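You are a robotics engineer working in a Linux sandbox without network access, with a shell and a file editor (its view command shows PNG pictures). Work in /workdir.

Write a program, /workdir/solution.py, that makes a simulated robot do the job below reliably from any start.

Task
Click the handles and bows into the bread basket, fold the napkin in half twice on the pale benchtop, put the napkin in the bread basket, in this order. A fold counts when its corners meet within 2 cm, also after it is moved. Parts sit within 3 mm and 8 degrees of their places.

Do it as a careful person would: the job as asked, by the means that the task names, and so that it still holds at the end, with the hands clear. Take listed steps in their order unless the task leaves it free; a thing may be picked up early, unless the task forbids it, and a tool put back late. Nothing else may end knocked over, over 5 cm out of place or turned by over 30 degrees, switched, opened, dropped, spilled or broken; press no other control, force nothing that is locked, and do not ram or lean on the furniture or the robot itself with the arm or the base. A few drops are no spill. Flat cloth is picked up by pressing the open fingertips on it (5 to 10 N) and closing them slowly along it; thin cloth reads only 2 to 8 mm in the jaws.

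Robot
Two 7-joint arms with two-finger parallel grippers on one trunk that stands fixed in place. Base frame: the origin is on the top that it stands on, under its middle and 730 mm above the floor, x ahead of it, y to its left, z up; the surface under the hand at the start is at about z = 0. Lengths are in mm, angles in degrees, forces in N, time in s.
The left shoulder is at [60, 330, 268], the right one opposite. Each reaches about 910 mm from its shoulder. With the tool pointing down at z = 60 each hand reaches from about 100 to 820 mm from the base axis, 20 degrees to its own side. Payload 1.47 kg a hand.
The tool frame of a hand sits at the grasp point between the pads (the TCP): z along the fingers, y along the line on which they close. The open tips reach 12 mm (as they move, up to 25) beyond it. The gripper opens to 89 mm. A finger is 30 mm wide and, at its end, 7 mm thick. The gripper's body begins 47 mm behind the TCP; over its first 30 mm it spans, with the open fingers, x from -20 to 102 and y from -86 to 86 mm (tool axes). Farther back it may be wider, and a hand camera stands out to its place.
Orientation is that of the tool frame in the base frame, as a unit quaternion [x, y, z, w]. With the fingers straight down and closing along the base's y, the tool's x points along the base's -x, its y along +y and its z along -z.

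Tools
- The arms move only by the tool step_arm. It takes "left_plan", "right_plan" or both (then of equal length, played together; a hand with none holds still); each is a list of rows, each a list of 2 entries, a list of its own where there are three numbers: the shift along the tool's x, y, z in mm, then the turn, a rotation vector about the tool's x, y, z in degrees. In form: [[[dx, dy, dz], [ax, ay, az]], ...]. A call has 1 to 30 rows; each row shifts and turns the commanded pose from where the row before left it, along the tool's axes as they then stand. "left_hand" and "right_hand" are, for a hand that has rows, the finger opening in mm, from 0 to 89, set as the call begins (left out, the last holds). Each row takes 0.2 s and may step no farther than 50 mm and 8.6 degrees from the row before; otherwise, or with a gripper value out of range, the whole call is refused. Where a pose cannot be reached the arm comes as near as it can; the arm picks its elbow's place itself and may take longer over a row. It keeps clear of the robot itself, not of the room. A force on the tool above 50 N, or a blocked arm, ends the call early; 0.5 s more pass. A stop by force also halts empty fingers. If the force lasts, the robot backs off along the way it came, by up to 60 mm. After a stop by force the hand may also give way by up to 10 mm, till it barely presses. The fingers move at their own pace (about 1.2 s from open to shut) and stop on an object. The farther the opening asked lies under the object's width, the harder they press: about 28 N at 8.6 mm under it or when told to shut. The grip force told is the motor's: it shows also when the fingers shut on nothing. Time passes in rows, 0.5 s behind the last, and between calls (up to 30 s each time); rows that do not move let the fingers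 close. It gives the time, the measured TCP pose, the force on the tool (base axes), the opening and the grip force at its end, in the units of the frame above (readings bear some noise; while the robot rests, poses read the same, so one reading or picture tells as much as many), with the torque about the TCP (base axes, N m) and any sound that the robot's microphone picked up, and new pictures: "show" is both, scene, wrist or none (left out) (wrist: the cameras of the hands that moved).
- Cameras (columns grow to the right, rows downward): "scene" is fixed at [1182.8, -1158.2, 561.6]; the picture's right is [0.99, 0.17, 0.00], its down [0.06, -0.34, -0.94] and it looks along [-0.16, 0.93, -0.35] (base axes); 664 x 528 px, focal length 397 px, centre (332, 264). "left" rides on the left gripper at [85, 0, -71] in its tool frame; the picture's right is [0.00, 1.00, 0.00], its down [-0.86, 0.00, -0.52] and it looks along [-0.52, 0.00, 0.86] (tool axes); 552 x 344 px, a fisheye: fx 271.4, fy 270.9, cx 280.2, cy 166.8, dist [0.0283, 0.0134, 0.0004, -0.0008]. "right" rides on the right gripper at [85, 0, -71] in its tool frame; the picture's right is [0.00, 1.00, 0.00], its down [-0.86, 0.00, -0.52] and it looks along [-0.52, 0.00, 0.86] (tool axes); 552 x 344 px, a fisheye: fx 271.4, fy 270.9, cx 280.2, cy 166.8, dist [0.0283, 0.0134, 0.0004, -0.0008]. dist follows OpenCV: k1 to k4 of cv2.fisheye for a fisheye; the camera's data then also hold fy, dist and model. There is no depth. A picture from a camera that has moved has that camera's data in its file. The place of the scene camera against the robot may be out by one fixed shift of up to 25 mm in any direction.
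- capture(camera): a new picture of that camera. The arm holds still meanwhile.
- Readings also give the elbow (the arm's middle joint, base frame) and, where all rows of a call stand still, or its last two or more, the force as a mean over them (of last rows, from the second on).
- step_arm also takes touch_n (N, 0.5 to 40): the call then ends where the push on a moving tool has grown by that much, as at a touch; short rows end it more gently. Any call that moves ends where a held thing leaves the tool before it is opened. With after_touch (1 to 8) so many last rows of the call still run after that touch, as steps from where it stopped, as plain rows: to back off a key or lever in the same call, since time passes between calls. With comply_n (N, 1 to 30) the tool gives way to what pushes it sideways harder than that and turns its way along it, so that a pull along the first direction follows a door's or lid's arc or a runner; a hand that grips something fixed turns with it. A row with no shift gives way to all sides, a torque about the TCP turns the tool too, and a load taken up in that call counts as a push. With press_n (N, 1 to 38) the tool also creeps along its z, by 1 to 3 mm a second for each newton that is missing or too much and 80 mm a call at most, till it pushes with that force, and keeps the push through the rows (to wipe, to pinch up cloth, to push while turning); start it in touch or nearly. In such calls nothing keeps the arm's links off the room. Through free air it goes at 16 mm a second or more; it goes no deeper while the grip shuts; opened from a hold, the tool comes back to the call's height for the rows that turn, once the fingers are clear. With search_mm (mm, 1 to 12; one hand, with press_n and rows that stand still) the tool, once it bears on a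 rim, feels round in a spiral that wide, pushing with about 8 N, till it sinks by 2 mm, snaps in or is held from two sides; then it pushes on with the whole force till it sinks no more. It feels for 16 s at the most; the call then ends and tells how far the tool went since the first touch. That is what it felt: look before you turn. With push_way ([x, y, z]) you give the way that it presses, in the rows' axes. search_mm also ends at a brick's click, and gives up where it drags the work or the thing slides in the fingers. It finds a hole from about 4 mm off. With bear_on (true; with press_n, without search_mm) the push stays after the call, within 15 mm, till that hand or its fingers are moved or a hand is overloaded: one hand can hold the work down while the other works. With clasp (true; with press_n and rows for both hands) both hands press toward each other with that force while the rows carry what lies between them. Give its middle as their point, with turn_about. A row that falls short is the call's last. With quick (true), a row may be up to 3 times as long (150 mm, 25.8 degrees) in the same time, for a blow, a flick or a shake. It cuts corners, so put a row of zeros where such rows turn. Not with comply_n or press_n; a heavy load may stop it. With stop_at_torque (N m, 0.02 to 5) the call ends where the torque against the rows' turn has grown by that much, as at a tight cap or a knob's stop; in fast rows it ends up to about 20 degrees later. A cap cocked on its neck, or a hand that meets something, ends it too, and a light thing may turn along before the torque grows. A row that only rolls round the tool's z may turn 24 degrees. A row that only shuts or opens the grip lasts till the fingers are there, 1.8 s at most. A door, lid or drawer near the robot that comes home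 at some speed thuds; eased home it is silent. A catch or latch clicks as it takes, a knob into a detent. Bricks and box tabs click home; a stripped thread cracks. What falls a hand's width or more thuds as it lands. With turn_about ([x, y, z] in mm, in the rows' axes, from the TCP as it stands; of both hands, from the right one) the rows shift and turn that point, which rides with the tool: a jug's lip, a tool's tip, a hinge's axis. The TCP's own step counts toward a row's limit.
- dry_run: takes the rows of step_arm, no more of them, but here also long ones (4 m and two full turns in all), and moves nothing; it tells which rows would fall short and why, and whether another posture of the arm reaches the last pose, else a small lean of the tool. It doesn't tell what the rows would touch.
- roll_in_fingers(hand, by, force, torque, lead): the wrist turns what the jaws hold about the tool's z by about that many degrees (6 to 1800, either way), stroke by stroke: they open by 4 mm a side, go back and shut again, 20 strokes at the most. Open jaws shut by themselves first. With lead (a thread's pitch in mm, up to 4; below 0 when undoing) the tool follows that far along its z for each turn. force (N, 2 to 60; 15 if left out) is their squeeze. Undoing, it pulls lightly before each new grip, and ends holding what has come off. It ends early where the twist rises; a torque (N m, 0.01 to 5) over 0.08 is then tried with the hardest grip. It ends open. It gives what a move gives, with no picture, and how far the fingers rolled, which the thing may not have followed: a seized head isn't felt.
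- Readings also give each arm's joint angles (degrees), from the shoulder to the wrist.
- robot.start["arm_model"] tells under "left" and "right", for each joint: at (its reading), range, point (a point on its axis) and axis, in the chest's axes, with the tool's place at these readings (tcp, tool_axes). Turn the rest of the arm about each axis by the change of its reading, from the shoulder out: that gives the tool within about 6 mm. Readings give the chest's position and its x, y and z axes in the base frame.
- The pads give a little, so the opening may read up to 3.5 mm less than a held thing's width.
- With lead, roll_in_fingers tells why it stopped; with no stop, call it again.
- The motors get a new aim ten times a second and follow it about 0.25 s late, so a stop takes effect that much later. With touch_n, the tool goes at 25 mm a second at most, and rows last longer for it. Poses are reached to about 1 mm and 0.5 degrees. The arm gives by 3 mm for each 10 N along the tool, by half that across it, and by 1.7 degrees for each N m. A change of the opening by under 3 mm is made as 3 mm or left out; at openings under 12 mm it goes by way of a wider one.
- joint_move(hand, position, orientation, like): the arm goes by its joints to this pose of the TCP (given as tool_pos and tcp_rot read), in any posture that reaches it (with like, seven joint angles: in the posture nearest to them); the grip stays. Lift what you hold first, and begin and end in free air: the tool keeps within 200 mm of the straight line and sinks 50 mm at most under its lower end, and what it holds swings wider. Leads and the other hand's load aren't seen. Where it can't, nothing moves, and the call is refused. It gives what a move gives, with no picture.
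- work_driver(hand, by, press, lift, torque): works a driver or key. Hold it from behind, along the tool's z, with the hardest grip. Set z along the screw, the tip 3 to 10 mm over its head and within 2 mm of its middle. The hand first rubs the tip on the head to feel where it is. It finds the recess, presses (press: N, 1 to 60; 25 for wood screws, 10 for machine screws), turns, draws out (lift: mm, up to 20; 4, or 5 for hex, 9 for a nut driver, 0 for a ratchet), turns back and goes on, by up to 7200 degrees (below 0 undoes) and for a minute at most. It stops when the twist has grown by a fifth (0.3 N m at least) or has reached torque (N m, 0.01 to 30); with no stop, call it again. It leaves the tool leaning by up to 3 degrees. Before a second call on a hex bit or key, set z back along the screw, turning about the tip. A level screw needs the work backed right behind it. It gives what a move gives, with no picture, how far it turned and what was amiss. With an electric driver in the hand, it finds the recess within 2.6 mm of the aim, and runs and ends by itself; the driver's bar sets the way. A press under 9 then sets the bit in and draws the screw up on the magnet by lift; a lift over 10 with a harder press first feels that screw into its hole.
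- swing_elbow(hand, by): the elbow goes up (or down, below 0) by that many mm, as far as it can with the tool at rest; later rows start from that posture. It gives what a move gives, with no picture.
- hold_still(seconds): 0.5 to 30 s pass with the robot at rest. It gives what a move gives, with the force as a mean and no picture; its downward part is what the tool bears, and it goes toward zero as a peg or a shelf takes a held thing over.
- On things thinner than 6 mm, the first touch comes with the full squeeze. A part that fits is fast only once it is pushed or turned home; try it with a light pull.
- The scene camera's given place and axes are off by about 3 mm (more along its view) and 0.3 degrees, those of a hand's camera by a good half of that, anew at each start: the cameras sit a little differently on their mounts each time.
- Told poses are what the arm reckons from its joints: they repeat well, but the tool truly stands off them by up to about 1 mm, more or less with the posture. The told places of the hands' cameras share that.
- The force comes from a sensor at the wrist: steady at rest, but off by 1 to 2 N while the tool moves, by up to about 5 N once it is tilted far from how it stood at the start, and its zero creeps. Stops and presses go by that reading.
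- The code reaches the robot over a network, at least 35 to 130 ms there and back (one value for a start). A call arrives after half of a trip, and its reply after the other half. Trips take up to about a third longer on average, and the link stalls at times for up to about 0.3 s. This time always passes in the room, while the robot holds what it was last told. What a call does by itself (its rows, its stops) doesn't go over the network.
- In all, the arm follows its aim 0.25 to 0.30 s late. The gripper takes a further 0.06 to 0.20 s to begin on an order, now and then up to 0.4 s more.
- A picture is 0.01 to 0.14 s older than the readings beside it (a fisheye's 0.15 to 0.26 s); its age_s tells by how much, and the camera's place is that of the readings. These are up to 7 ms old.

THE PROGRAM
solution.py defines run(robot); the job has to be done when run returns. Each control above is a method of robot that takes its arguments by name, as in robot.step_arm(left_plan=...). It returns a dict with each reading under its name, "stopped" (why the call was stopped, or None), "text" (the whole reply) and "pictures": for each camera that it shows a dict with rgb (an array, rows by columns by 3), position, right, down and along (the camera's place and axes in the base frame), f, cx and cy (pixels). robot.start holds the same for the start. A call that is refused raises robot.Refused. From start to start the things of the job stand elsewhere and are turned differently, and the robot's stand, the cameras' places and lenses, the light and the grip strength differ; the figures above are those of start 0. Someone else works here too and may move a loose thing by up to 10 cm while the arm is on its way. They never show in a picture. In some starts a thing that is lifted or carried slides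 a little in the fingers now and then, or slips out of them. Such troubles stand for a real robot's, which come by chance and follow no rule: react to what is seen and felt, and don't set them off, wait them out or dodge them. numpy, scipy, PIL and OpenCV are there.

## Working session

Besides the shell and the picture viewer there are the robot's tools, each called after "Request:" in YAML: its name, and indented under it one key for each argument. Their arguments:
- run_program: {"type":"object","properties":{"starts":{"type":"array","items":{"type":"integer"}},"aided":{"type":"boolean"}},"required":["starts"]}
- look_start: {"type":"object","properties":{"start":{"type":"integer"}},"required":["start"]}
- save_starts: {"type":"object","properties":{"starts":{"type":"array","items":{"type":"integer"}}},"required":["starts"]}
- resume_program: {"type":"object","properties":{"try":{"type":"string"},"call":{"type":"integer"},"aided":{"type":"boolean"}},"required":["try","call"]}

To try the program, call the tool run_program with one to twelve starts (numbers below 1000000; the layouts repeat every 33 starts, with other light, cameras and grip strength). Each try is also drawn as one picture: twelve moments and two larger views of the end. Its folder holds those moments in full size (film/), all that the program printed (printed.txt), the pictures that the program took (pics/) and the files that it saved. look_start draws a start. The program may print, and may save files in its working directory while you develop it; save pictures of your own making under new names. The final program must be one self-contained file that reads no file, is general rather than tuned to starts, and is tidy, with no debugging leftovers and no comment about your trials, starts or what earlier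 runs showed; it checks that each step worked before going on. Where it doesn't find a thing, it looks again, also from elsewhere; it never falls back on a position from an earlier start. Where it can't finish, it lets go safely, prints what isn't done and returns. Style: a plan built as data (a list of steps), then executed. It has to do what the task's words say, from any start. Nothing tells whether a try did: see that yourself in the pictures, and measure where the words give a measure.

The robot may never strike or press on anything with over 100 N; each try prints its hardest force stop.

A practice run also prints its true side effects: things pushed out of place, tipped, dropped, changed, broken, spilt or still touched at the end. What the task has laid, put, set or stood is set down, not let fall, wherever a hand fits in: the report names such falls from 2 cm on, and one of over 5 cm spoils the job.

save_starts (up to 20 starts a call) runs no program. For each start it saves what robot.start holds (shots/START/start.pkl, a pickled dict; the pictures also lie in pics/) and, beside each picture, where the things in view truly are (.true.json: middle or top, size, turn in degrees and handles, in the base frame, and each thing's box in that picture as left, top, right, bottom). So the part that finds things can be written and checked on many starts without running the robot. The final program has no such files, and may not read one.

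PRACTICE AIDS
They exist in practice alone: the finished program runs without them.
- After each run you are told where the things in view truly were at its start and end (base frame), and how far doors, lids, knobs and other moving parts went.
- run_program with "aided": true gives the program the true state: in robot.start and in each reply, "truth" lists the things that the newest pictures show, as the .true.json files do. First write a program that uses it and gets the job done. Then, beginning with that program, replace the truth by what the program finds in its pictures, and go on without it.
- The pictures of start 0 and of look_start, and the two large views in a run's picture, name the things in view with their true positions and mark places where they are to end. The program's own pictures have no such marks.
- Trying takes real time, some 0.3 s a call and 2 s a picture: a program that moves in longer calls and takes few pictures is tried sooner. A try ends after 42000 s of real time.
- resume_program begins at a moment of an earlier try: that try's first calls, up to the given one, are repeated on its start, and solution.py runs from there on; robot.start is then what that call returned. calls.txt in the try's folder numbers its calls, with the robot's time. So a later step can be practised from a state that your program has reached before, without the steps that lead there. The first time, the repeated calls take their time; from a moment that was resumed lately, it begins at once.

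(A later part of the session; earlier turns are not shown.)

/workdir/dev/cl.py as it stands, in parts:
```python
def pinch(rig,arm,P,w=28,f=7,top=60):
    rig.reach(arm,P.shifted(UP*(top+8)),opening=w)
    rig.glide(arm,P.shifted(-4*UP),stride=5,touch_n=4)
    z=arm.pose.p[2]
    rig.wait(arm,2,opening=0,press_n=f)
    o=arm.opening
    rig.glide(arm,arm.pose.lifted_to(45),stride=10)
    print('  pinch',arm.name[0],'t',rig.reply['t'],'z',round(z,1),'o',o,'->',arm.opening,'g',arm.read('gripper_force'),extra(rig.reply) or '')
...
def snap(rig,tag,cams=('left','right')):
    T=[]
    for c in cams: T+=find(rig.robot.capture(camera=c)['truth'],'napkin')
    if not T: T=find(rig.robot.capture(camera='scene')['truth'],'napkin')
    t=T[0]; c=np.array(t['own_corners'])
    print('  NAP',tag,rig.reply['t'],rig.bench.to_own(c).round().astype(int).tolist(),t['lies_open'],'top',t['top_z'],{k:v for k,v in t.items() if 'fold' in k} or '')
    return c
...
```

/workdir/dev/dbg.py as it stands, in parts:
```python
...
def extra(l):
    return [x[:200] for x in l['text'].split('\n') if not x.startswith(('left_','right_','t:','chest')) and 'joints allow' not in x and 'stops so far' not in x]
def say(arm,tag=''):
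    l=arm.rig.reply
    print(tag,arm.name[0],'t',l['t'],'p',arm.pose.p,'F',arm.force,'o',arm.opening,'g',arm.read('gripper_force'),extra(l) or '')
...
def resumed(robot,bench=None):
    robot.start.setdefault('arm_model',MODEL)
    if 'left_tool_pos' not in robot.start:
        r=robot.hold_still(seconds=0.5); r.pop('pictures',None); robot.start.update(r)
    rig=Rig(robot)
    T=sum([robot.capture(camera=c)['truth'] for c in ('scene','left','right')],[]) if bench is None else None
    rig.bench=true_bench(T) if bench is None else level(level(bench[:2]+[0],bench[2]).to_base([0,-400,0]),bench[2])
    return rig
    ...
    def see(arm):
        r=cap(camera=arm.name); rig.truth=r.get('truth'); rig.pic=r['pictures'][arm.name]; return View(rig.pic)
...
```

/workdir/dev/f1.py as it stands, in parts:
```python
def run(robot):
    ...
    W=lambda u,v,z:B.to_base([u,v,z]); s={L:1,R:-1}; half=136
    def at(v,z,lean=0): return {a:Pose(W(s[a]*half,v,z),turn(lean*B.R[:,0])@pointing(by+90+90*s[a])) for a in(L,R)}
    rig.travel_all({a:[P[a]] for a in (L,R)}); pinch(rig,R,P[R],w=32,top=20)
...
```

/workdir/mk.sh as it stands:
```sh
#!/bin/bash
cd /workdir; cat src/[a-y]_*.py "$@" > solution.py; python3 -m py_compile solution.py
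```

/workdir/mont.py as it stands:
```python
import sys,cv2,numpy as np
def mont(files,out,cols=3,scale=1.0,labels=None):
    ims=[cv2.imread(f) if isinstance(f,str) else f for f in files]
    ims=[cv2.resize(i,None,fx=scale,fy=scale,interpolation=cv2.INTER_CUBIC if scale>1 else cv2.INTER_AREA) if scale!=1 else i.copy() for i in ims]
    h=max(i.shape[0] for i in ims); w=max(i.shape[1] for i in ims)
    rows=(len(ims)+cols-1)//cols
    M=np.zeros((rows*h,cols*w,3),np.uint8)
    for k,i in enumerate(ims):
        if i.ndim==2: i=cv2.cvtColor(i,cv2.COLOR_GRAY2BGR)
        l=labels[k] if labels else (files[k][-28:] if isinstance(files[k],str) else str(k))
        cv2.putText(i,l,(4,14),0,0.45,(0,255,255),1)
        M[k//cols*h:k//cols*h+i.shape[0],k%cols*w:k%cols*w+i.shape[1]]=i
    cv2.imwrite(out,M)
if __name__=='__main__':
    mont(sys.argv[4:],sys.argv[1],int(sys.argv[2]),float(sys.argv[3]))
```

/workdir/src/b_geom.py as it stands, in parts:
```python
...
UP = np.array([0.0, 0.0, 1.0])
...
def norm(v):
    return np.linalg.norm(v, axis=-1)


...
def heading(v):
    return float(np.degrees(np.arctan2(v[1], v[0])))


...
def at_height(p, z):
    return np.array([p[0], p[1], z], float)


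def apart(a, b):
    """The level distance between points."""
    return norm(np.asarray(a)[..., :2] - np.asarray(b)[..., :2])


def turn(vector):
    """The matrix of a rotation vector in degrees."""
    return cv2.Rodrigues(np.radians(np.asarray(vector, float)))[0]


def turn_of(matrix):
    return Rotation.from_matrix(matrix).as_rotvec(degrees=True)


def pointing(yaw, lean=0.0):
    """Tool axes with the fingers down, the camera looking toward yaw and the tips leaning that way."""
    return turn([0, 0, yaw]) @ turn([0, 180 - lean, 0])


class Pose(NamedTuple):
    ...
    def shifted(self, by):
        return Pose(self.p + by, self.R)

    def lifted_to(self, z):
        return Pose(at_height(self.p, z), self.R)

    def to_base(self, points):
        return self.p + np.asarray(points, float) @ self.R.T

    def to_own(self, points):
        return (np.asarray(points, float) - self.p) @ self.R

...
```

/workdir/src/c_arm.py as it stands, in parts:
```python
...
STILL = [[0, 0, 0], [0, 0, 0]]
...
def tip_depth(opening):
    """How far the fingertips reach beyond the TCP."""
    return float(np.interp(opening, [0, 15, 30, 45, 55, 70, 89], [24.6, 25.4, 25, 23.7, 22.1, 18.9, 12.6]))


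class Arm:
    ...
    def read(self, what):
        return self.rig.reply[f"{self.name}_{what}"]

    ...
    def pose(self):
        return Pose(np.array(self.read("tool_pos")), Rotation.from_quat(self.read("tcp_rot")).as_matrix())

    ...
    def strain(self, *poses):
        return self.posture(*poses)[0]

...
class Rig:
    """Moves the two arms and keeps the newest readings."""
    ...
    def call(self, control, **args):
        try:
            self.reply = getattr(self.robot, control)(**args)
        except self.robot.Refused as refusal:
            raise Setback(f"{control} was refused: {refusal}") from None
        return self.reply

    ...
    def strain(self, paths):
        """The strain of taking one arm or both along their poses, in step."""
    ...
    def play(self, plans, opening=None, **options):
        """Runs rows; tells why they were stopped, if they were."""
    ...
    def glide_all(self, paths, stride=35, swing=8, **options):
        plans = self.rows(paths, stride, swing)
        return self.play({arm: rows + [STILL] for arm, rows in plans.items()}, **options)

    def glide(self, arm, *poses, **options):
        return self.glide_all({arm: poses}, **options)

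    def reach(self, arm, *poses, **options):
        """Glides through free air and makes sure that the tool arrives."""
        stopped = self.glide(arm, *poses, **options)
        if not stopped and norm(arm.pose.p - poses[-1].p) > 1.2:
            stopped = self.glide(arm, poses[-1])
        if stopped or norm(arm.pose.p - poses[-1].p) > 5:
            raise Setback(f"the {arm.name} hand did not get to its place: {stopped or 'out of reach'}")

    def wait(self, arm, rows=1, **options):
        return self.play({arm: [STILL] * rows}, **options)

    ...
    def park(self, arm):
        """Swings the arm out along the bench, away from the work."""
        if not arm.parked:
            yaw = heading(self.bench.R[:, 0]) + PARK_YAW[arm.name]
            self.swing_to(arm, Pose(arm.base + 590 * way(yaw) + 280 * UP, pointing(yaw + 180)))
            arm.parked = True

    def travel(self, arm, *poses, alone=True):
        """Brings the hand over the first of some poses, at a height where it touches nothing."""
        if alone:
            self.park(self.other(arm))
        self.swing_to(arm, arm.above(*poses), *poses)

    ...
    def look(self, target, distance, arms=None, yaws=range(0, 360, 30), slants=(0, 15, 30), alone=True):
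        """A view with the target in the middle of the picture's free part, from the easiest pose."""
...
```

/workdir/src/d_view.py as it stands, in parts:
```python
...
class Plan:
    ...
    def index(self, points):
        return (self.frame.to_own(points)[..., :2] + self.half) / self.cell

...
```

View /tmp/m.png

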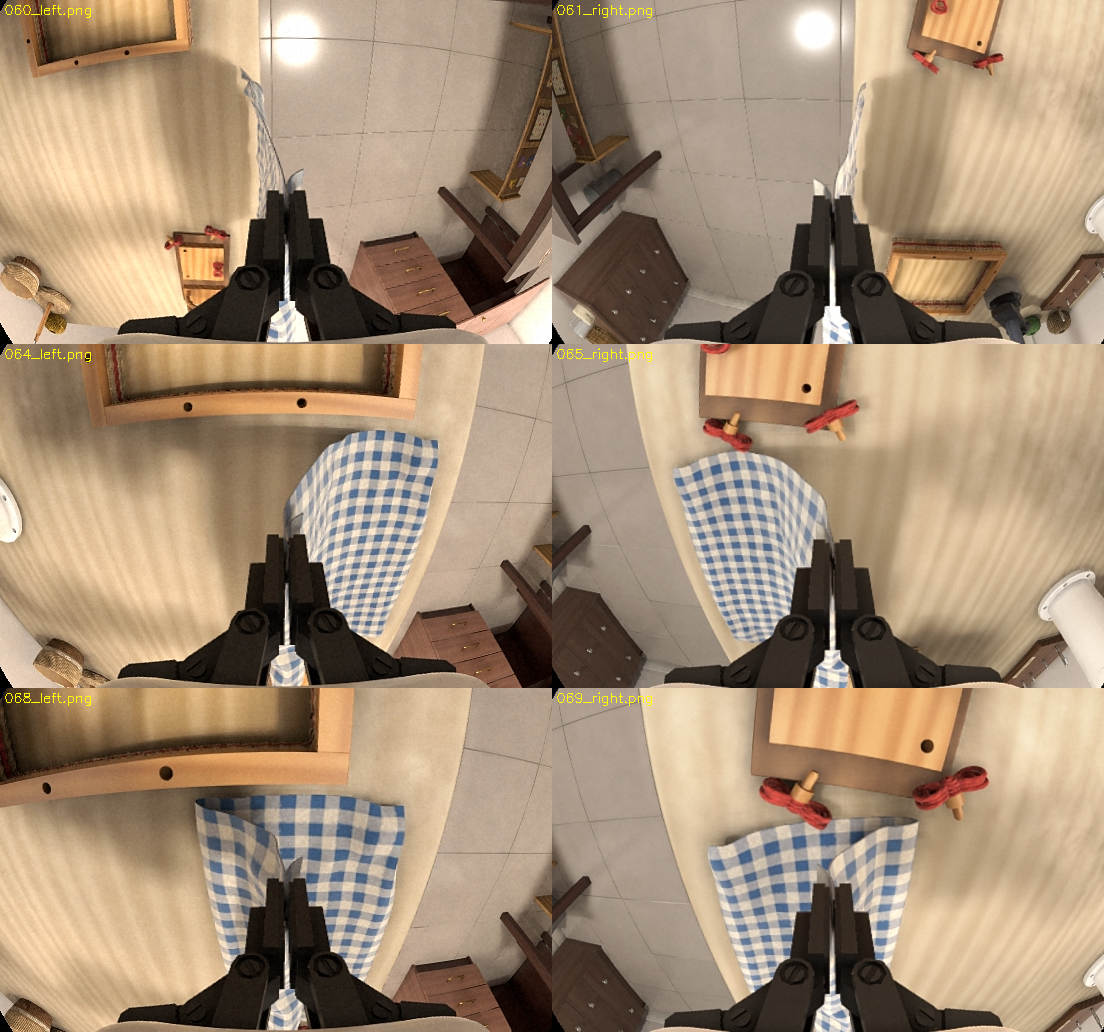

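```bash
cd /workdir && python3 - <<'E'
import cv2
from mont import mont
a=cv2.imread('runs/024_start2/pics/069_right.png')[110:260,130:330]; b=cv2.imread('runs/024_start2/pics/065_right.png')[90:240,90:290]
mont([a,b],'/tmp/m.png',2,2.5)
E
tail -12 runs/024_start2/calls.txt | tr '\n' ';'
cat > dev/f3.py <<'E'
def run(robot):
    rig=resumed(robot,[276,-247,135]); L,R=rig.arms; B=rig.bench; by=heading(B.R[:,0])
    W=lambda u,v,z:B.to_base([u,v,z]); s={L:1,R:-1}; half=136
    def at(v,z,lean=0): return {a:Pose(W(s[a]*half,v-5*(a is R),z),turn(lean*B.R[:,0])@pointing(by+90+90*s[a])) for a in(L,R)}
    rig.glide_all({a:[at(86,50)[a],at(86,36)[a]] for a in(L,R)},stride=15); snap(rig,'down')
    rig.play({a:[STILL]*2 for a in (L,R)},opening=34); snap(rig,'opened')
    rig.glide_all({a:[a.pose.lifted_to(170)] for a in (L,R)},stride=15); c=snap(rig,'up')
    rig.look(at_height(c.mean(0),0),380)
E
./mk.sh dev/dbg.py dev/cl.py dev/f3.py
```

```text
43 96.0 s hold_still;44 96.1 s capture;45 96.2 s capture;46 96.3 s capture;47 100.0 s step_arm;48 100.1 s capture;49 100.2 s capture;50 100.3 s capture;51 102.2 s step_arm;52 102.3 s capture;53 102.4 s capture;54 102.5 s capture;
```

View /tmp/m.png

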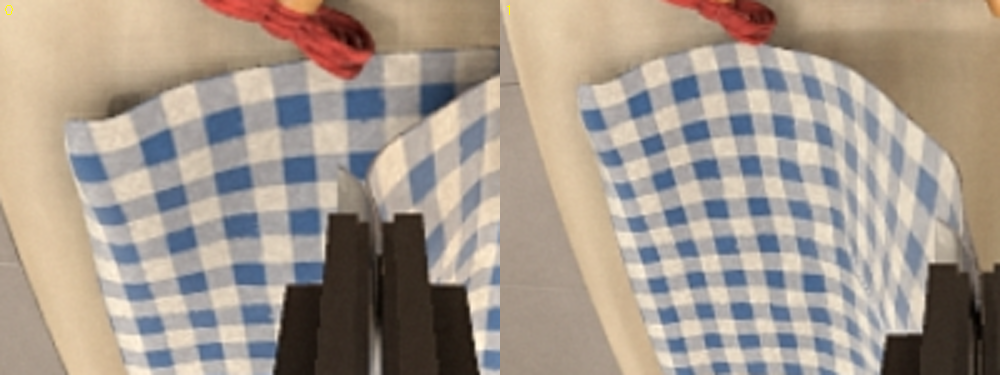

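Request:
resume_program:
  try: "024_start2"
  call: 54
  aided: true

```text
start 2: the program ran to its end; ended at 118 s after 12 calls; force stops 0; side effects: none; picture: runs/025_start2/film.png
truly, at the start (base frame, mm): rope handle middle [731.0, -373.0, 44.0], turned 126.0 degrees; rope handle middle [701.0, -332.0, 44.0], turned 126.0 degrees; twine bow middle [543.0, -222.0, 19.0], turned 71.0 degrees; twine bow middle [664.0, -223.0, 25.0], turned 126.0 degrees; twine bow middle [607.0, -160.0, 11.0], turned -169.0 degrees; napkin middle [341.0, -247.0, 12.0], its own corners [[486.0, -210.0, 1.0], [415.0, -236.0, 1.0], [180.0, -270.0, 1.0], [381.0, -323.0, 1.0]], 30% lying open; pale benchtop top [276.0, -247.0, 0.0], turned 135.0 degrees; bread basket top [187.0, 103.0, 5.0], turned 135.0 degrees; bread basket middle [187.0, 103.0, 23.0], turned 135.0 degrees; handle board middle [666.0, -284.0, 11.0], turned 126.0 degrees
truly, at the end (base frame, mm): rope handle middle [731.0, -373.0, 44.0], turned 126.0 degrees; rope handle middle [701.0, -332.0, 44.0], turned 126.0 degrees; twine bow middle [543.0, -222.0, 19.0], turned 71.0 degrees; twine bow middle [664.0, -223.0, 25.0], turned 126.0 degrees; twine bow middle [608.0, -160.0, 11.0], turned -167.0 degrees; napkin middle [484.0, -30.0, 5.0], its own corners [[397.0, 92.0, 1.0], [398.0, 94.0, 3.0], [618.0, -119.0, 4.0], [605.0, -93.0, 9.0]], 47% lying open; pale benchtop top [276.0, -247.0, 0.0], turned 135.0 degrees; bread basket top [187.0, 103.0, 5.0], turned 135.0 degrees; bread basket middle [187.0, 103.0, 23.0], turned 135.0 degrees
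  NAP down 104.4 [[154, 75, 1], [153, 75, 3], [-151, 73, 1], [-124, 66, 9]] 0.47 top 28.0 
  NAP opened 106.2 [[154, 75, 1], [155, 73, 3], [-151, 67, 6], [-124, 57, 10]] 0.47 top 27.0 
  NAP up 109.3 [[154, 75, 1], [155, 73, 3], [-151, 68, 4], [-124, 58, 9]] 0.47 top 27.0
```

```bash
cd /workdir/runs/025_start2/pics && python3 ../../../mont.py /tmp/m.png 2 1 $(ls *left.png *right.png | sort | tail -3) ; ls | tail -3
```

```text
082_right.png
086_right.json
086_right.png
```

View /tmp/m.png

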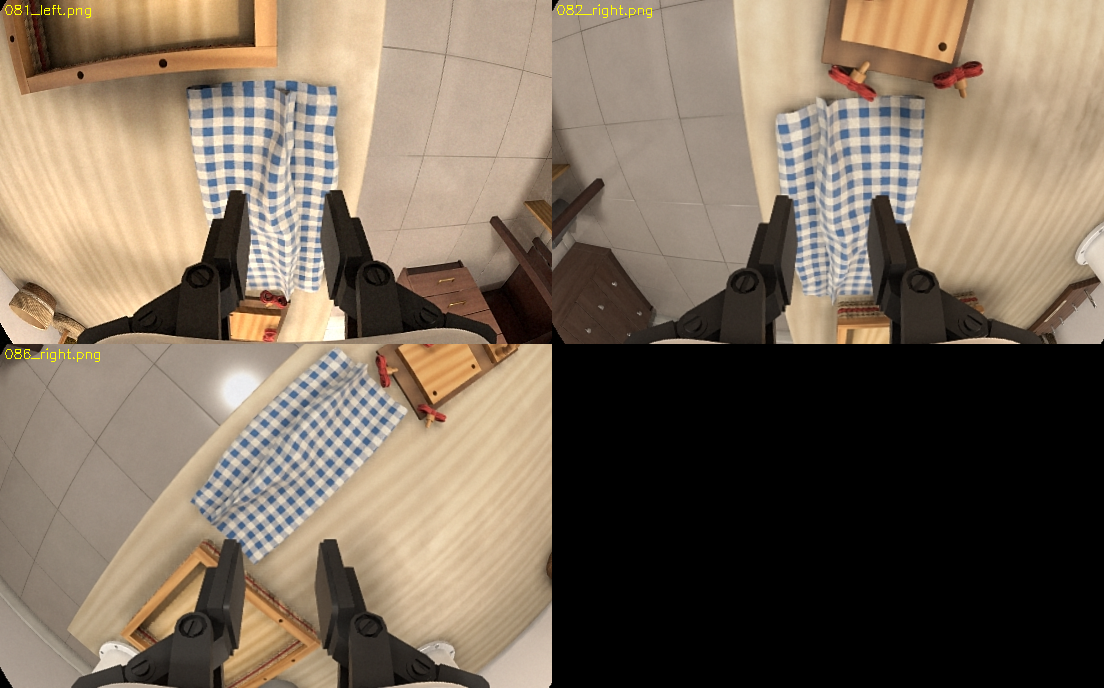

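```bash
cd /workdir && cat > dev/f3.py <<'E'
def run(robot):
    rig=resumed(robot,[276,-247,135]); L,R=rig.arms; B=rig.bench; by=heading(B.R[:,0])
    W=lambda u,v,z:B.to_base([u,v,z]); s={L:1,R:-1}; half=136
    def at(v,z,lean=0): return {a:Pose(W(s[a]*half,v,z),turn(lean*B.R[:,0])@pointing(by+90+90*s[a])) for a in(L,R)}
    rig.glide_all({a:[at(40,290)[a],at(250,95)[a]] for a in(L,R)},stride=20); c=snap(rig,'half')
    v0=B.to_own(c)[0,1]
    rig.glide_all({a:[at(v0+110,85)[a]] for a in(L,R)},stride=20); c=snap(rig,'back'); v0=B.to_own(c)[0,1]
    rig.glide_all({a:[at(v0+30,52)[a],at(v0+11,36)[a]] for a in(L,R)},stride=15); snap(rig,'down')
    rig.play({a:[STILL]*2 for a in (L,R)},opening=34); snap(rig,'opened')
    rig.glide_all({a:[a.pose.lifted_to(170)] for a in (L,R)},stride=15); c=snap(rig,'up')
    o=B.to_own(c); m=W((o[1,0]+o[2,0])/2,v0+65,25); P=Pose(m,pointing(by+90))
    rig.travel(R,P); pinch(rig,R,P,w=36,top=25); snap(rig,'pinched',['right'])
    rig.glide(R,P.lifted_to(190),stride=15); rig.call('hold_still',seconds=1); snap(rig,'hang',['right','scene'])
    e=B.R[:,0]; rig.glide(R,P.lifted_to(150).shifted(30*e),P.lifted_to(50).shifted(140*e),P.lifted_to(36).shifted(160*e),stride=15); snap(rig,'laid',['right'])
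    rig.wait(R,2,opening=34); rig.glide(R,R.pose.lifted_to(170),stride=15); c=snap(rig,'up',['right'])
    rig.look(at_height(c.mean(0),0)+70*e,300)
E
sed -i 's/W(s\[a\]\*half,v,z)/W(s[a]*half,v,z)/; s/e=B.R\[:,0\];/e=-B.R[:,0];/' dev/f3.py
./mk.sh dev/dbg.py dev/cl.py dev/f3.py
```

```text
(no output)
```

Request:
resume_program:
  try: "024_start2"
  call: 46
  aided: true

```text
start 2: the program ran to its end; ended at 145 s after 34 calls; force stops 1, the hardest at 50 N; side effects: none; picture: runs/026_start2/film.png
truly, at the start (base frame, mm): rope handle middle [731.0, -373.0, 44.0], turned 126.0 degrees; rope handle middle [701.0, -332.0, 44.0], turned 126.0 degrees; twine bow middle [543.0, -222.0, 19.0], turned 71.0 degrees; twine bow middle [664.0, -223.0, 25.0], turned 126.0 degrees; twine bow middle [607.0, -160.0, 11.0], turned -169.0 degrees; napkin middle [341.0, -247.0, 12.0], its own corners [[486.0, -210.0, 1.0], [415.0, -236.0, 1.0], [180.0, -270.0, 1.0], [381.0, -323.0, 1.0]], 30% lying open; pale benchtop top [276.0, -247.0, 0.0], turned 135.0 degrees; bread basket top [187.0, 103.0, 5.0], turned 135.0 degrees; bread basket middle [187.0, 103.0, 23.0], turned 135.0 degrees; handle board middle [666.0, -284.0, 11.0], turned 126.0 degrees
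truly, at the end (base frame, mm): rope handle middle [731.0, -373.0, 44.0], turned 126.0 degrees; rope handle middle [702.0, -333.0, 44.0], turned 126.0 degrees; twine bow middle [544.0, -222.0, 19.0], turned 71.0 degrees; twine bow middle [665.0, -223.0, 25.0], turned 126.0 degrees; twine bow middle [610.0, -159.0, 11.0], turned -166.0 degrees; napkin middle [539.0, -82.0, 11.0], its own corners [[434.0, -2.0, 1.0], [511.0, -20.0, 4.0], [606.0, -36.0, 3.0], [517.0, -110.0, 1.0]], 26% lying open; pale benchtop top [276.0, -247.0, 0.0], turned 135.0 degrees; bread basket top [187.0, 103.0, 5.0], turned 135.0 degrees; handle board middle [666.0, -284.0, 11.0], turned 126.0 degrees
  NAP half 101.0 [[162, 37, 1], [153, 240, 57], [-153, 244, 59], [-141, 54, 4]] 0.69 top 82.0 
  NAP back 103.2 [[162, 37, 1], [155, 139, 50], [-152, 140, 48], [-141, 54, 4]] 0.53 top 73.0 
  NAP down 105.9 [[158, 31, 1], [151, 52, 1], [-149, 44, 1], [-141, 50, 1]] 0.41 top 30.0 
  NAP opened 107.8 [[158, 25, 1], [153, 49, 2], [-149, 34, 5], [-140, 44, 4]] 0.42 top 32.0 
  NAP up 110.7 [[160, 27, 1], [153, 50, 2], [-150, 35, 2], [-140, 44, 1]] 0.42 top 32.0 
  pinch r t 130.1 z 27.0 o 1.9 -> 1.9 g 9.4 
  NAP pinched 130.1 [[157, 32, 1], [141, 54, 3], [-144, 45, 4], [-140, 45, 3]] 0.4 top 28.0 
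  NAP hang 134.8 [[95, 130, 1], [42, 80, 23], [-32, 33, 17], [-62, 126, 3]] 0.18 top 176.0 
  NAP laid 139.0 [[61, 116, 1], [-8, 74, 4], [-85, 17, 3], [-74, 132, 1]] 0.26 top 34.0 
  NAP up 143.4 [[62, 115, 1], [-6, 73, 4], [-84, 17, 3], [-74, 133, 1]] 0.26 top 34.0
```

```bash
cd /workdir/runs/026_start2 && tail -36 calls.txt | tr '\n' ';'; cd pics; ls *.png | tail -16 | tr '\n' ' '; python3 ../../../mont.py /tmp/m.png 3 0.75 $(ls *left.png *right.png | sort | tail -15 | head -12)
```

```text
45 96.2 s capture;46 96.3 s capture;47 101.0 s step_arm;48 101.0 s capture;49 101.2 s capture;50 103.2 s step_arm;51 103.3 s capture;52 103.5 s capture;53 105.9 s step_arm;54 106.0 s capture;55 106.2 s capture;56 107.8 s step_arm;57 107.9 s capture;58 108.1 s capture;59 110.7 s step_arm;60 110.8 s capture;61 111.0 s capture;62 115.5 s joint_move;63 117.9 s joint_move;64 119.6 s step_arm;65 120.6 s step_arm;66 123.0 s step_arm;67 128.8 s step_arm;68 130.1 s step_arm;69 130.2 s capture;70 133.2 s step_arm;71 134.8 s hold_still;72 134.9 s capture;73 135.0 s capture;74 139.0 s step_arm;75 139.2 s capture;76 140.8 s step_arm;77 143.4 s step_arm;78 143.6 s capture;79 145.1 s joint_move;80 145.2 s capture;065_left.png 066_right.png 069_left.png 070_right.png 072_left.png 073_right.png 075_left.png 076_right.png 079_left.png 080_right.png 090_right.png 093_right.png 094_scene.png 096_right.png 100_right.png 102_right.png 
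```

View /tmp/m.png

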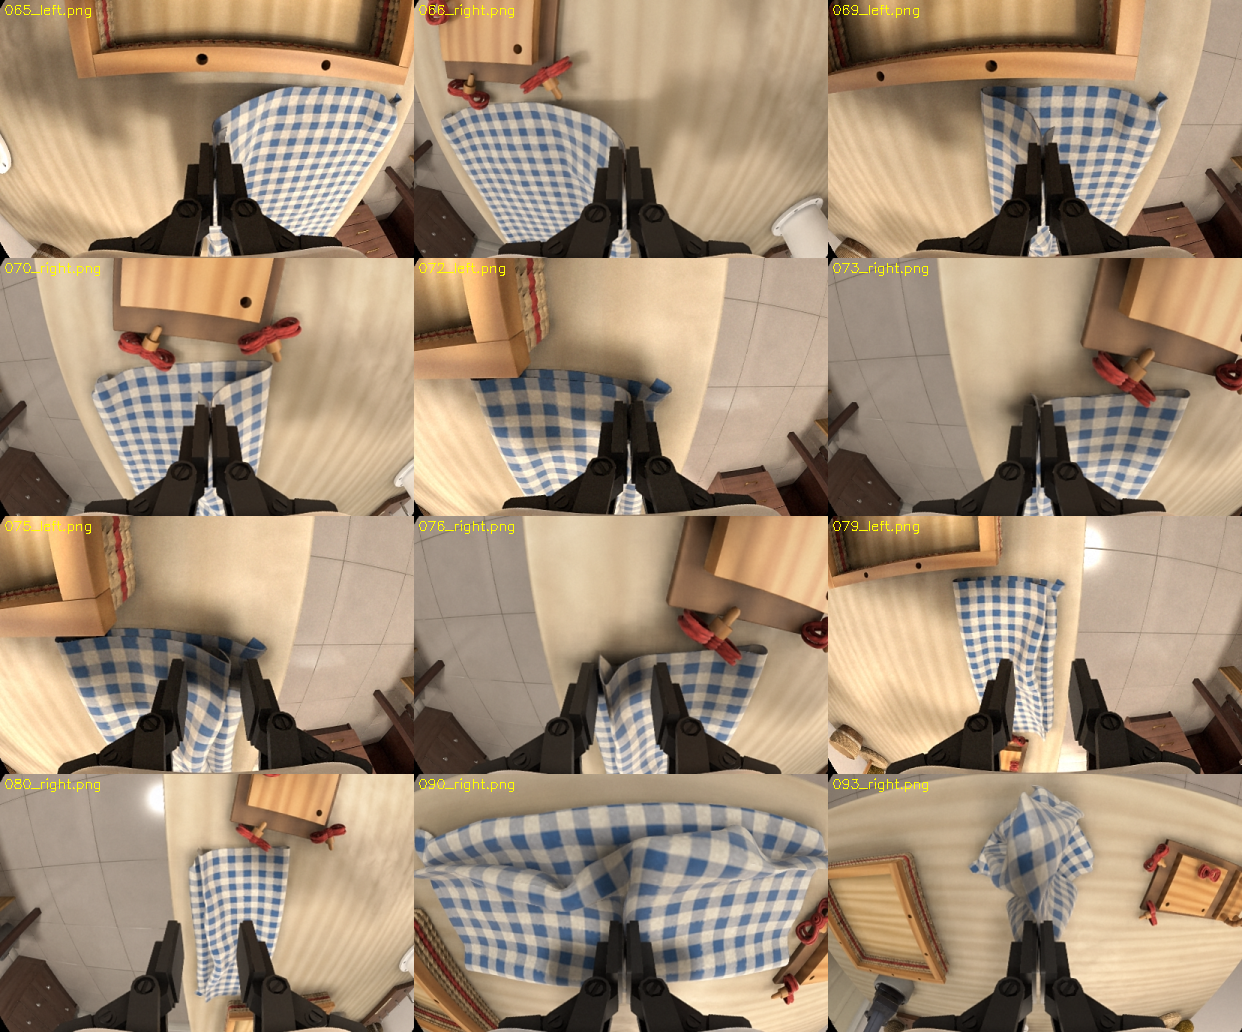

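```bash
cd /workdir && cat >> dev/dbg.py <<'E'
_call=Rig.call
def _loud(self,control,**a):
    r=_call(self,control,**a)
    if r['stopped'] and not (a.get('touch_n') and 'touch' in str(r['stopped'])): print('   !!',control,r['t'],r['stopped'],extra(r))
    return r
Rig.call=_loud
E
cat > dev/f3.py <<'E'
def run(robot):
    rig=resumed(robot,[276,-247,135]); L,R=rig.arms; B=rig.bench; by=heading(B.R[:,0])
    W=lambda u,v,z:B.to_base([u,v,z]); s={L:1,R:-1}; half=139
    def at(v,z,lean=0): return {a:Pose(W(s[a]*half,v,z),turn(lean*B.R[:,0])@pointing(by+90+90*s[a])) for a in(L,R)}
    rig.glide_all({a:[at(0,305,-8)[a],at(30,292)[a],at(90,275)[a],at(270,110)[a]] for a in(L,R)},stride=20); c=snap(rig,'half')
    v0=B.to_own(c)[[0,3],1].mean()
    rig.glide_all({a:[at(v0+110,100)[a]] for a in(L,R)},stride=20); c=snap(rig,'back'); v0=B.to_own(c)[[0,3],1].mean()
    rig.glide_all({a:[at(v0+45,65)[a],at(v0+33,52)[a]] for a in(L,R)},stride=15); snap(rig,'down')
    rig.play({a:[STILL]*2 for a in (L,R)},opening=50); snap(rig,'opened')
    rig.glide_all({a:[a.pose.lifted_to(170)] for a in (L,R)},stride=15); c=snap(rig,'up')
E
./mk.sh dev/dbg.py dev/cl.py dev/f3.py
cat > lp.sh <<'E'
#!/bin/bash
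# lp.sh N cols scale [run] : montage of last N wrist pictures of the last run
d=${4:-$(ls -dt /workdir/runs/* | head -1)}; cd $d/pics; python3 /workdir/mont.py /tmp/m.png $2 $3 $(ls *left.png *right.png 2>/dev/null| sort | tail -$1)
E
chmod +x lp.sh
```

```text
(no output)
```

Request:
resume_program:
  try: "024_start2"
  call: 46
  aided: true

```text
start 2: the program ran to its end; ended at 111 s after 15 calls; force stops 0; side effects: none; picture: runs/027_start2/film.png
truly, at the start (base frame, mm): rope handle middle [731.0, -373.0, 44.0], turned 126.0 degrees; rope handle middle [701.0, -332.0, 44.0], turned 126.0 degrees; twine bow middle [543.0, -222.0, 19.0], turned 71.0 degrees; twine bow middle [664.0, -223.0, 25.0], turned 126.0 degrees; twine bow middle [607.0, -160.0, 11.0], turned -169.0 degrees; napkin middle [341.0, -247.0, 12.0], its own corners [[486.0, -210.0, 1.0], [415.0, -236.0, 1.0], [180.0, -270.0, 1.0], [381.0, -323.0, 1.0]], 30% lying open; pale benchtop top [276.0, -247.0, 0.0], turned 135.0 degrees; bread basket top [187.0, 103.0, 5.0], turned 135.0 degrees; bread basket middle [187.0, 103.0, 23.0], turned 135.0 degrees; handle board middle [666.0, -284.0, 11.0], turned 126.0 degrees
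truly, at the end (base frame, mm): rope handle middle [731.0, -373.0, 44.0], turned 126.0 degrees; rope handle middle [701.0, -332.0, 44.0], turned 126.0 degrees; twine bow middle [543.0, -222.0, 19.0], turned 71.0 degrees; twine bow middle [664.0, -223.0, 25.0], turned 126.0 degrees; twine bow middle [608.0, -160.0, 11.0], turned -167.0 degrees; napkin middle [479.0, -34.0, 5.0], its own corners [[419.0, 126.0, 2.0], [413.0, 113.0, 8.0], [632.0, -107.0, 2.0], [634.0, -82.0, 3.0]], 48% lying open; pale benchtop top [276.0, -247.0, 0.0], turned 135.0 degrees; bread basket top [187.0, 103.0, 5.0], turned 135.0 degrees; handle board middle [666.0, -284.0, 11.0], turned 126.0 degrees; bread basket middle [187.0, 103.0, 23.0], turned 135.0 degrees
  NAP half 101.4 [[162, 39, 10], [156, 259, 72], [-156, 264, 74], [-136, 32, 3]] 0.76 top 96.0 
  NAP back 103.8 [[162, 37, 8], [156, 136, 65], [-155, 138, 64], [-136, 32, 3]] 0.53 top 88.0 
  NAP down 106.3 [[163, 37, 7], [157, 59, 16], [-153, 61, 15], [-136, 32, 3]] 0.47 top 40.0 
  NAP opened 108.4 [[163, 35, 2], [158, 49, 8], [-153, 49, 2], [-136, 30, 3]] 0.48 top 28.0 
  NAP up 111.1 [[163, 35, 2], [158, 49, 8], [-153, 49, 2], [-136, 30, 3]] 0.48 top 28.0
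```

```bash
cd /workdir && ./lp.sh 8 4 0.6
```

```text
(no output)
```

View /tmp/m.png

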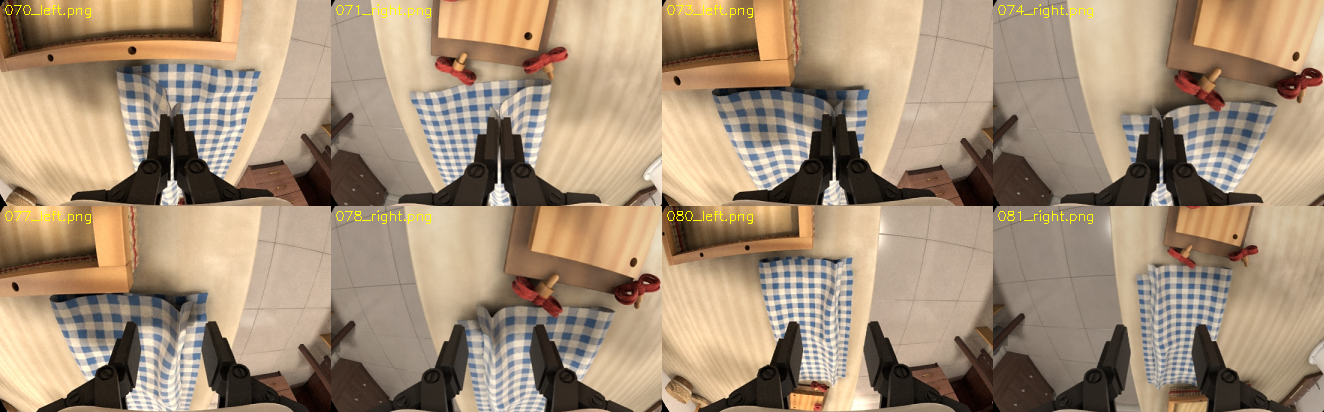

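```bash
cd /workdir && tail -2 runs/027_start2/calls.txt; cat > dev/f2.py <<'E'
def trial(rig,arm,p,yaw,w,f=7,steps=(0,),pre=0):
    P=Pose(at_height(p,tip_depth(w)),pointing(yaw))
    if not np.isfinite(arm.strain(P)) or arm.strain(P)>arm.strain(Pose(P.p,pointing(yaw+180))): P=Pose(P.p,pointing(yaw+180))
    if apart(arm.pose.p,p)>200 or norm(turn_of(arm.pose.R.T@P.R))>100: rig.travel(arm,P)
    rig.reach(arm,P.shifted(UP*25),opening=w)
    rig.glide(arm,P.shifted(-4*UP),stride=5,touch_n=4)
    z=arm.pose.p[2]; t=rig.reply['t']
    if pre: rig.wait(arm,pre,press_n=f)
    for o in steps: rig.wait(arm,2,opening=o,press_n=f)
    o=arm.opening; dt=rig.reply['t']-t; z2=arm.pose.p[2]; F=arm.force
    rig.glide(arm,arm.pose.lifted_to(40),stride=10); o2=arm.opening; rig.see(arm)
    rig.glide(arm,arm.pose.lifted_to(z),stride=10); rig.wait(arm,2,opening=w+6,press_n=4); rig.glide(arm,arm.pose.lifted_to(55))
    return f'z{z:.1f} {z2:.1f} F{F} dt{dt:.1f} {o}->{o2}'
def run(robot):
    rig=resumed(robot,[276,-247,135]); L,R=rig.arms; B=rig.bench; by=heading(B.R[:,0]); arm=R
    W=lambda u,v,z=0:B.to_base([u,v,z])
    for u,v,d,w,f,pre in [(-115,125,90,36,7,0),(-50,125,90,36,12,3),(15,125,90,50,7,3),(85,125,90,50,12,3),(-80,125,0,40,7,3),(50,125,0,40,4,3)]:
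        print(u,v,d,w,f,trial(rig,arm,W(u,v),by+d,w,f,pre=pre))
    c=snap(rig,'end',['right']); rig.look(c.mean(0),320)
E
./mk.sh dev/dbg.py dev/cl.py dev/f2.py
```

```text
60 111.2 s capture
61 111.3 s capture
```

Request:
resume_program:
  try: "027_start2"
  call: 61
  aided: true

```text
start 2: the program crashed; ended at 155 s after 28 calls; force stops 0; side effects: none; picture: runs/028_start2/film.png
truly, at the start (base frame, mm): rope handle middle [731.0, -373.0, 44.0], turned 126.0 degrees; rope handle middle [701.0, -332.0, 44.0], turned 126.0 degrees; twine bow middle [543.0, -222.0, 19.0], turned 71.0 degrees; twine bow middle [664.0, -223.0, 25.0], turned 126.0 degrees; twine bow middle [607.0, -160.0, 11.0], turned -169.0 degrees; napkin middle [341.0, -247.0, 12.0], its own corners [[486.0, -210.0, 1.0], [415.0, -236.0, 1.0], [180.0, -270.0, 1.0], [381.0, -323.0, 1.0]], 30% lying open; pale benchtop top [276.0, -247.0, 0.0], turned 135.0 degrees; bread basket top [187.0, 103.0, 5.0], turned 135.0 degrees; bread basket middle [187.0, 103.0, 23.0], turned 135.0 degrees; handle board middle [666.0, -284.0, 11.0], turned 126.0 degrees
truly, at the end (base frame, mm): rope handle middle [731.0, -373.0, 44.0], turned 126.0 degrees; rope handle middle [701.0, -332.0, 44.0], turned 126.0 degrees; twine bow middle [543.0, -222.0, 19.0], turned 71.0 degrees; twine bow middle [664.0, -223.0, 25.0], turned 126.0 degrees; twine bow middle [609.0, -159.0, 11.0], turned -162.0 degrees; napkin middle [487.0, -45.0, 3.0], its own corners [[425.0, 112.0, 2.0], [439.0, 103.0, 4.0], [646.0, -100.0, 1.0], [641.0, -84.0, 1.0]], 47% lying open; pale benchtop top [276.0, -247.0, 0.0], turned 135.0 degrees; bread basket top [187.0, 103.0, 5.0], turned 135.0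 degrees; bread basket middle [187.0, 103.0, 23.0], turned 135.0 degrees; handle board middle [666.0, -284.0, 11.0], turned 126.0 degrees
   !! step_arm 116.5 stopped in row 7 (right hand): the force on the tool changed by as much as was asked; the commanded pose now lies on the row's line, as far along as the tool got ["stopped in row 7 (right hand): the force on the tool changed by as much as was asked; the commanded pose now lies on the row's line, as far along as the tool got"]
-115 125 90 36 7 z27.3 27.0 F[ 1.  -0.3  7.1] dt5.8 1.9->1.9
   !! step_arm 130.9 stopped in row 7 (right hand): the force on the tool changed by as much as was asked; the commanded pose now lies on the row's line, as far along as the tool got ["stopped in row 7 (right hand): the force on the tool changed by as much as was asked; the commanded pose now lies on the row's line, as far along as the tool got"]
-50 125 90 36 12 z26.8 26.6 F[-1.5  1.2 12.4] dt3.7 1.9->1.9
   !! step_arm 143.3 stopped in row 7 (right hand): the force on the tool changed by as much as was asked; the commanded pose now lies on the row's line, as far along as the tool got ["stopped in row 7 (right hand): the force on the tool changed by as much as was asked; the commanded pose now lies on the row's line, as far along as the tool got"]
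15 125 90 50 7 z25.1 27.1 F[0.2 1.1 6.5] dt4.1 9.6->9.6
Traceback (most recent call last):
  File "solution.py", line 656, in run
    print(u,v,d,w,f,trial(rig,arm,W(u,v),by+d,w,f,pre=pre))
                    ~~~~~^^^^^^^^^^^^^^^^^^^^^^^^^^^^^^^^^
  File "solution.py", line 643, in trial
    rig.reach(arm,P.shifted(UP*25),opening=w)
    ~~~~~~~~~^^^^^^^^^^^^^^^^^^^^^^^^^^^^^^^^
  File "solution.py", line 309, in reach
    raise Setback(f"the {arm.name} hand did not get to its place: {stopped or 'out of reach'}")
<run_path>.Setback: the right hand did not get to its place: out of reach
```

```bash
cd /workdir && ./lp.sh 8 4 0.6
```

```text
(no output)
```

View /tmp/m.png

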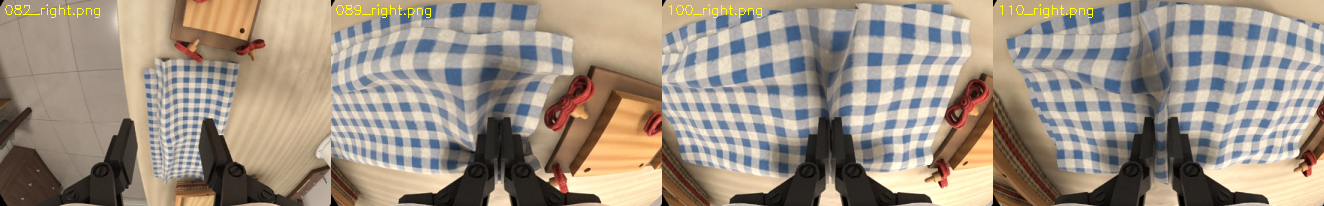

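```bash
cd /workdir && sed -i "s/'touch' in str(r\['stopped'\])/'as was asked' in str(r['stopped'])/; s/,r\['stopped'\],extra(r))/,r['stopped'][:150])/" dev/dbg.py && cat >> dev/dbg.py <<'E'
def guarded(fn):
    def run(robot):
        try: fn(robot)
        except Exception as e:
            import traceback; print('EXC',repr(e)[:200],[(f.name,f.lineno) for f in traceback.extract_tb(e.__traceback__)[1:]])
    return run
E
cat > dev/f3.py <<'E'
@guarded
def run(robot):
    rig=resumed(robot,[276,-247,135]); L,R=rig.arms; B=rig.bench; by=heading(B.R[:,0])
    W=lambda u,v,z:B.to_base([u,v,z]); s={L:1,R:-1}; half=139; v0=34
    def at(v,z,lean=0): return {a:Pose(W(11+s[a]*half,v,z),turn(lean*B.R[:,0])@pointing(by+90+90*s[a])) for a in(L,R)}
    rig.glide_all({a:[at(v0+55,55)[a],at(v0+40,33)[a]] for a in(L,R)},stride=15); snap(rig,'down')
    rig.play({a:[STILL]*4 for a in (L,R)},press_n=3); say(L); say(R)
    rig.play({a:[STILL]*2 for a in (L,R)},opening=36,press_n=3); snap(rig,'opened'); say(L); say(R)
    rig.glide_all({a:[a.pose.shifted(-17*B.R[:,1])] for a in (L,R)},stride=5,press_n=3); snap(rig,'wiped'); say(L); say(R)
    rig.glide_all({a:[a.pose.lifted_to(170)] for a in (L,R)},stride=15); c=snap(rig,'up')
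E
./mk.sh dev/dbg.py dev/cl.py dev/f3.py; sed -n 47,53p runs/027_start2/calls.txt | tr '\n' ';'
```

```text
47 101.4 s step_arm;48 101.5 s capture;49 101.6 s capture;50 103.8 s step_arm;51 103.9 s capture;52 104.0 s capture;53 106.3 s step_arm;
```

Request:
resume_program:
  try: "027_start2"
  call: 52
  aided: true

```text
start 2: the program ran to its end; ended at 115 s after 13 calls; force stops 0; side effects: none; picture: runs/029_start2/film.png
truly, at the start (base frame, mm): rope handle middle [731.0, -373.0, 44.0], turned 126.0 degrees; rope handle middle [701.0, -332.0, 44.0], turned 126.0 degrees; twine bow middle [543.0, -222.0, 19.0], turned 71.0 degrees; twine bow middle [664.0, -223.0, 25.0], turned 126.0 degrees; twine bow middle [607.0, -160.0, 11.0], turned -169.0 degrees; napkin middle [341.0, -247.0, 12.0], its own corners [[486.0, -210.0, 1.0], [415.0, -236.0, 1.0], [180.0, -270.0, 1.0], [381.0, -323.0, 1.0]], 30% lying open; pale benchtop top [276.0, -247.0, 0.0], turned 135.0 degrees; bread basket top [187.0, 103.0, 5.0], turned 135.0 degrees; bread basket middle [187.0, 103.0, 23.0], turned 135.0 degrees; handle board middle [666.0, -284.0, 11.0], turned 126.0 degrees
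truly, at the end (base frame, mm): rope handle middle [731.0, -373.0, 44.0], turned 126.0 degrees; rope handle middle [701.0, -332.0, 44.0], turned 126.0 degrees; twine bow middle [543.0, -222.0, 19.0], turned 71.0 degrees; twine bow middle [664.0, -223.0, 25.0], turned 126.0 degrees; twine bow middle [608.0, -160.0, 11.0], turned -167.0 degrees; napkin middle [482.0, -20.0, 4.0], its own corners [[441.0, 148.0, 6.0], [421.0, 131.0, 4.0], [634.0, -82.0, 1.0], [644.0, -68.0, 3.0]], 50% lying open; pale benchtop top [276.0, -247.0, 0.0], turned 135.0 degrees; bread basket top [187.0, 103.0, 5.0], turned 135.0 degrees; handle board middle [666.0, -284.0, 11.0], turned 126.0 degrees; bread basket middle [187.0, 103.0, 23.0], turned 135.0 degrees
  NAP down 106.3 [[163, 25, 14], [168, 63, 1], [-140, 65, 1], [-133, 31, 7]] 0.49 top 25.0 
 l t 108.0 p [400.3  89.8  28.3] F [ 0.1  0.1 -0.1] o 1.9 g 7.9 
 r t 108.0 p [ 596.5 -107.2   28.9] F [-0.2  0.   0.3] o 1.9 g 27.8 
  NAP opened 109.6 [[163, 22, 9], [166, 46, 3], [-139, 48, 1], [-134, 29, 3]] 0.5 top 22.0 
 l t 109.6 p [400.3  89.6  27.1] F [ 0.1  0.3 -0.2] o 35.9 g 0.0 
 r t 109.6 p [ 596.6 -107.3   28. ] F [-0.2  0.1 -0. ] o 35.9 g 0.1 
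  NAP wiped 111.5 [[163, 4, 4], [165, 29, 2], [-139, 31, 1], [-134, 13, 3]] 0.5 top 23.0 
 l t 111.5 p [412.2 101.2  26. ] F [-0.4 -0.3  3.1] o 36.3 g 0.7 
 r t 111.5 p [608.3 -94.6  27.2] F [-0.7 -0.6  3.3] o 35.9 g 0.2 
  NAP up 114.6 [[163, 4, 6], [165, 30, 4], [-136, 30, 1], [-134, 13, 3]] 0.5 top 22.0
```

```bash
cd /workdir && ./lp.sh 8 4 0.6
```

```text
(no output)
```

View /tmp/m.png

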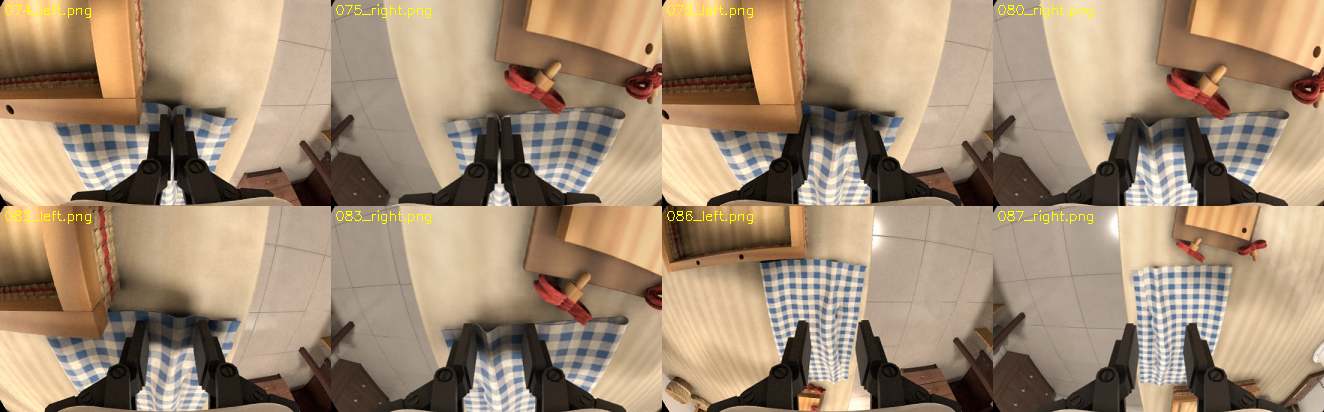

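```bash
cd /workdir && tail -1 runs/029_start2/calls.txt; python3 - <<'E'
s=open('dev/f2.py').read()
s=s[:s.index('def run(')]+'''@guarded
def run(robot):
    rig=resumed(robot,[276,-247,135]); L,R=rig.arms; B=rig.bench; by=heading(B.R[:,0]); arm=R
    W=lambda u,v,z=0:B.to_base([u,v,z]); rig.park(L)
    for u,v,d,w,f,pre in [(-95,120,90,50,7,3),(80,120,90,60,7,3),(-10,120,90,44,10,3),(-95,50,90,60,10,3),(80,50,90,50,10,3),(-10,50,90,70,7,3),(-60,85,0,50,7,3),(50,85,0,60,7,3)]:
        print(u,v,d,w,f,trial(rig,arm,W(u,v),by+d,w,f,pre=pre))
    c=snap(rig,'end',['right'])
'''
s=s.replace("rig.glide(arm,arm.pose.lifted_to(40),stride=10); o2","rig.glide(arm,arm.pose.lifted_to(45),stride=10); o2").replace("rig.wait(arm,2,opening=w+6,press_n=4)","rig.wait(arm,2,press_n=4); rig.wait(arm,2,opening=w+2,press_n=4)")
open('dev/f2.py','w').write(s)
E
./mk.sh dev/dbg.py dev/cl.py dev/f2.py
```

```text
65 114.8 s capture
```

Request:
resume_program:
  try: "029_start2"
  call: 65
  aided: true

```text
start 2: the program ran to its end; ended at 251 s after 83 calls; force stops 0; side effects: none; picture: runs/030_start2/film.png
truly, at the start (base frame, mm): rope handle middle [731.0, -373.0, 44.0], turned 126.0 degrees; rope handle middle [701.0, -332.0, 44.0], turned 126.0 degrees; twine bow middle [543.0, -222.0, 19.0], turned 71.0 degrees; twine bow middle [664.0, -223.0, 25.0], turned 126.0 degrees; twine bow middle [607.0, -160.0, 11.0], turned -169.0 degrees; napkin middle [341.0, -247.0, 12.0], its own corners [[486.0, -210.0, 1.0], [415.0, -236.0, 1.0], [180.0, -270.0, 1.0], [381.0, -323.0, 1.0]], 30% lying open; pale benchtop top [276.0, -247.0, 0.0], turned 135.0 degrees; bread basket top [187.0, 103.0, 5.0], turned 135.0 degrees; bread basket middle [187.0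, 103.0, 23.0], turned 135.0 degrees; handle board middle [666.0, -284.0, 11.0], turned 126.0 degrees
truly, at the end (base frame, mm): rope handle middle [731.0, -373.0, 44.0], turned 126.0 degrees; rope handle middle [701.0, -332.0, 44.0], turned 126.0 degrees; twine bow middle [543.0, -222.0, 19.0], turned 71.0 degrees; twine bow middle [664.0, -223.0, 25.0], turned 126.0 degrees; twine bow middle [608.0, -160.0, 11.0], turned -167.0 degrees; napkin middle [494.0, -18.0, 4.0], its own corners [[458.0, 142.0, 1.0], [438.0, 125.0, 5.0], [640.0, -56.0, 4.0], [652.0, -57.0, 1.0]], 46% lying open; pale benchtop top [276.0, -247.0, 0.0], turned 135.0 degrees; bread basket top [187.0, 103.0, 5.0], turned 135.0 degrees; bread basket middle [187.0, 103.0, 23.0], turned 135.0 degrees; handle board middle [666.0, -284.0, 11.0], turned 126.0 degrees
-95 120 90 50 7 z25.4 27.1 F[-1.4  1.5  6.8] dt7.1 4.8->2.2
80 120 90 60 7 z23.1 26.8 F[-0.8  0.9  6.8] dt7.1 3.7->3.7
-10 120 90 44 10 z25.9 26.7 F[-1.3  0.4 10.4] dt4.6 3.3->3.3
-95 50 90 60 10 z23.6 27.4 F[-0.5 -0.5 10.7] dt3.9 10.4->9.2
80 50 90 50 10 z25.4 26.9 F[-1.1  0.4  9.8] dt7.2 4.8->3.0
-10 50 90 70 7 z21.3 27.4 F[-0.4  0.3  6.8] dt4.5 10.4->10.0
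-60 85 0 50 7 z25.1 26.9 F[0.2 0.7 6.1] dt3.5 3.0->3.0
50 85 0 60 7 z23.3 26.8 F[-0.9  0.1  6.9] dt7.6 3.0->3.0
  NAP end 250.7 [[146, -4, 1], [148, 22, 5], [-122, 8, 4], [-132, 0, 1]] 0.46 top 24.0
```

```bash
cd /workdir && ./lp.sh 9 3 0.7
```

```text
(no output)
```

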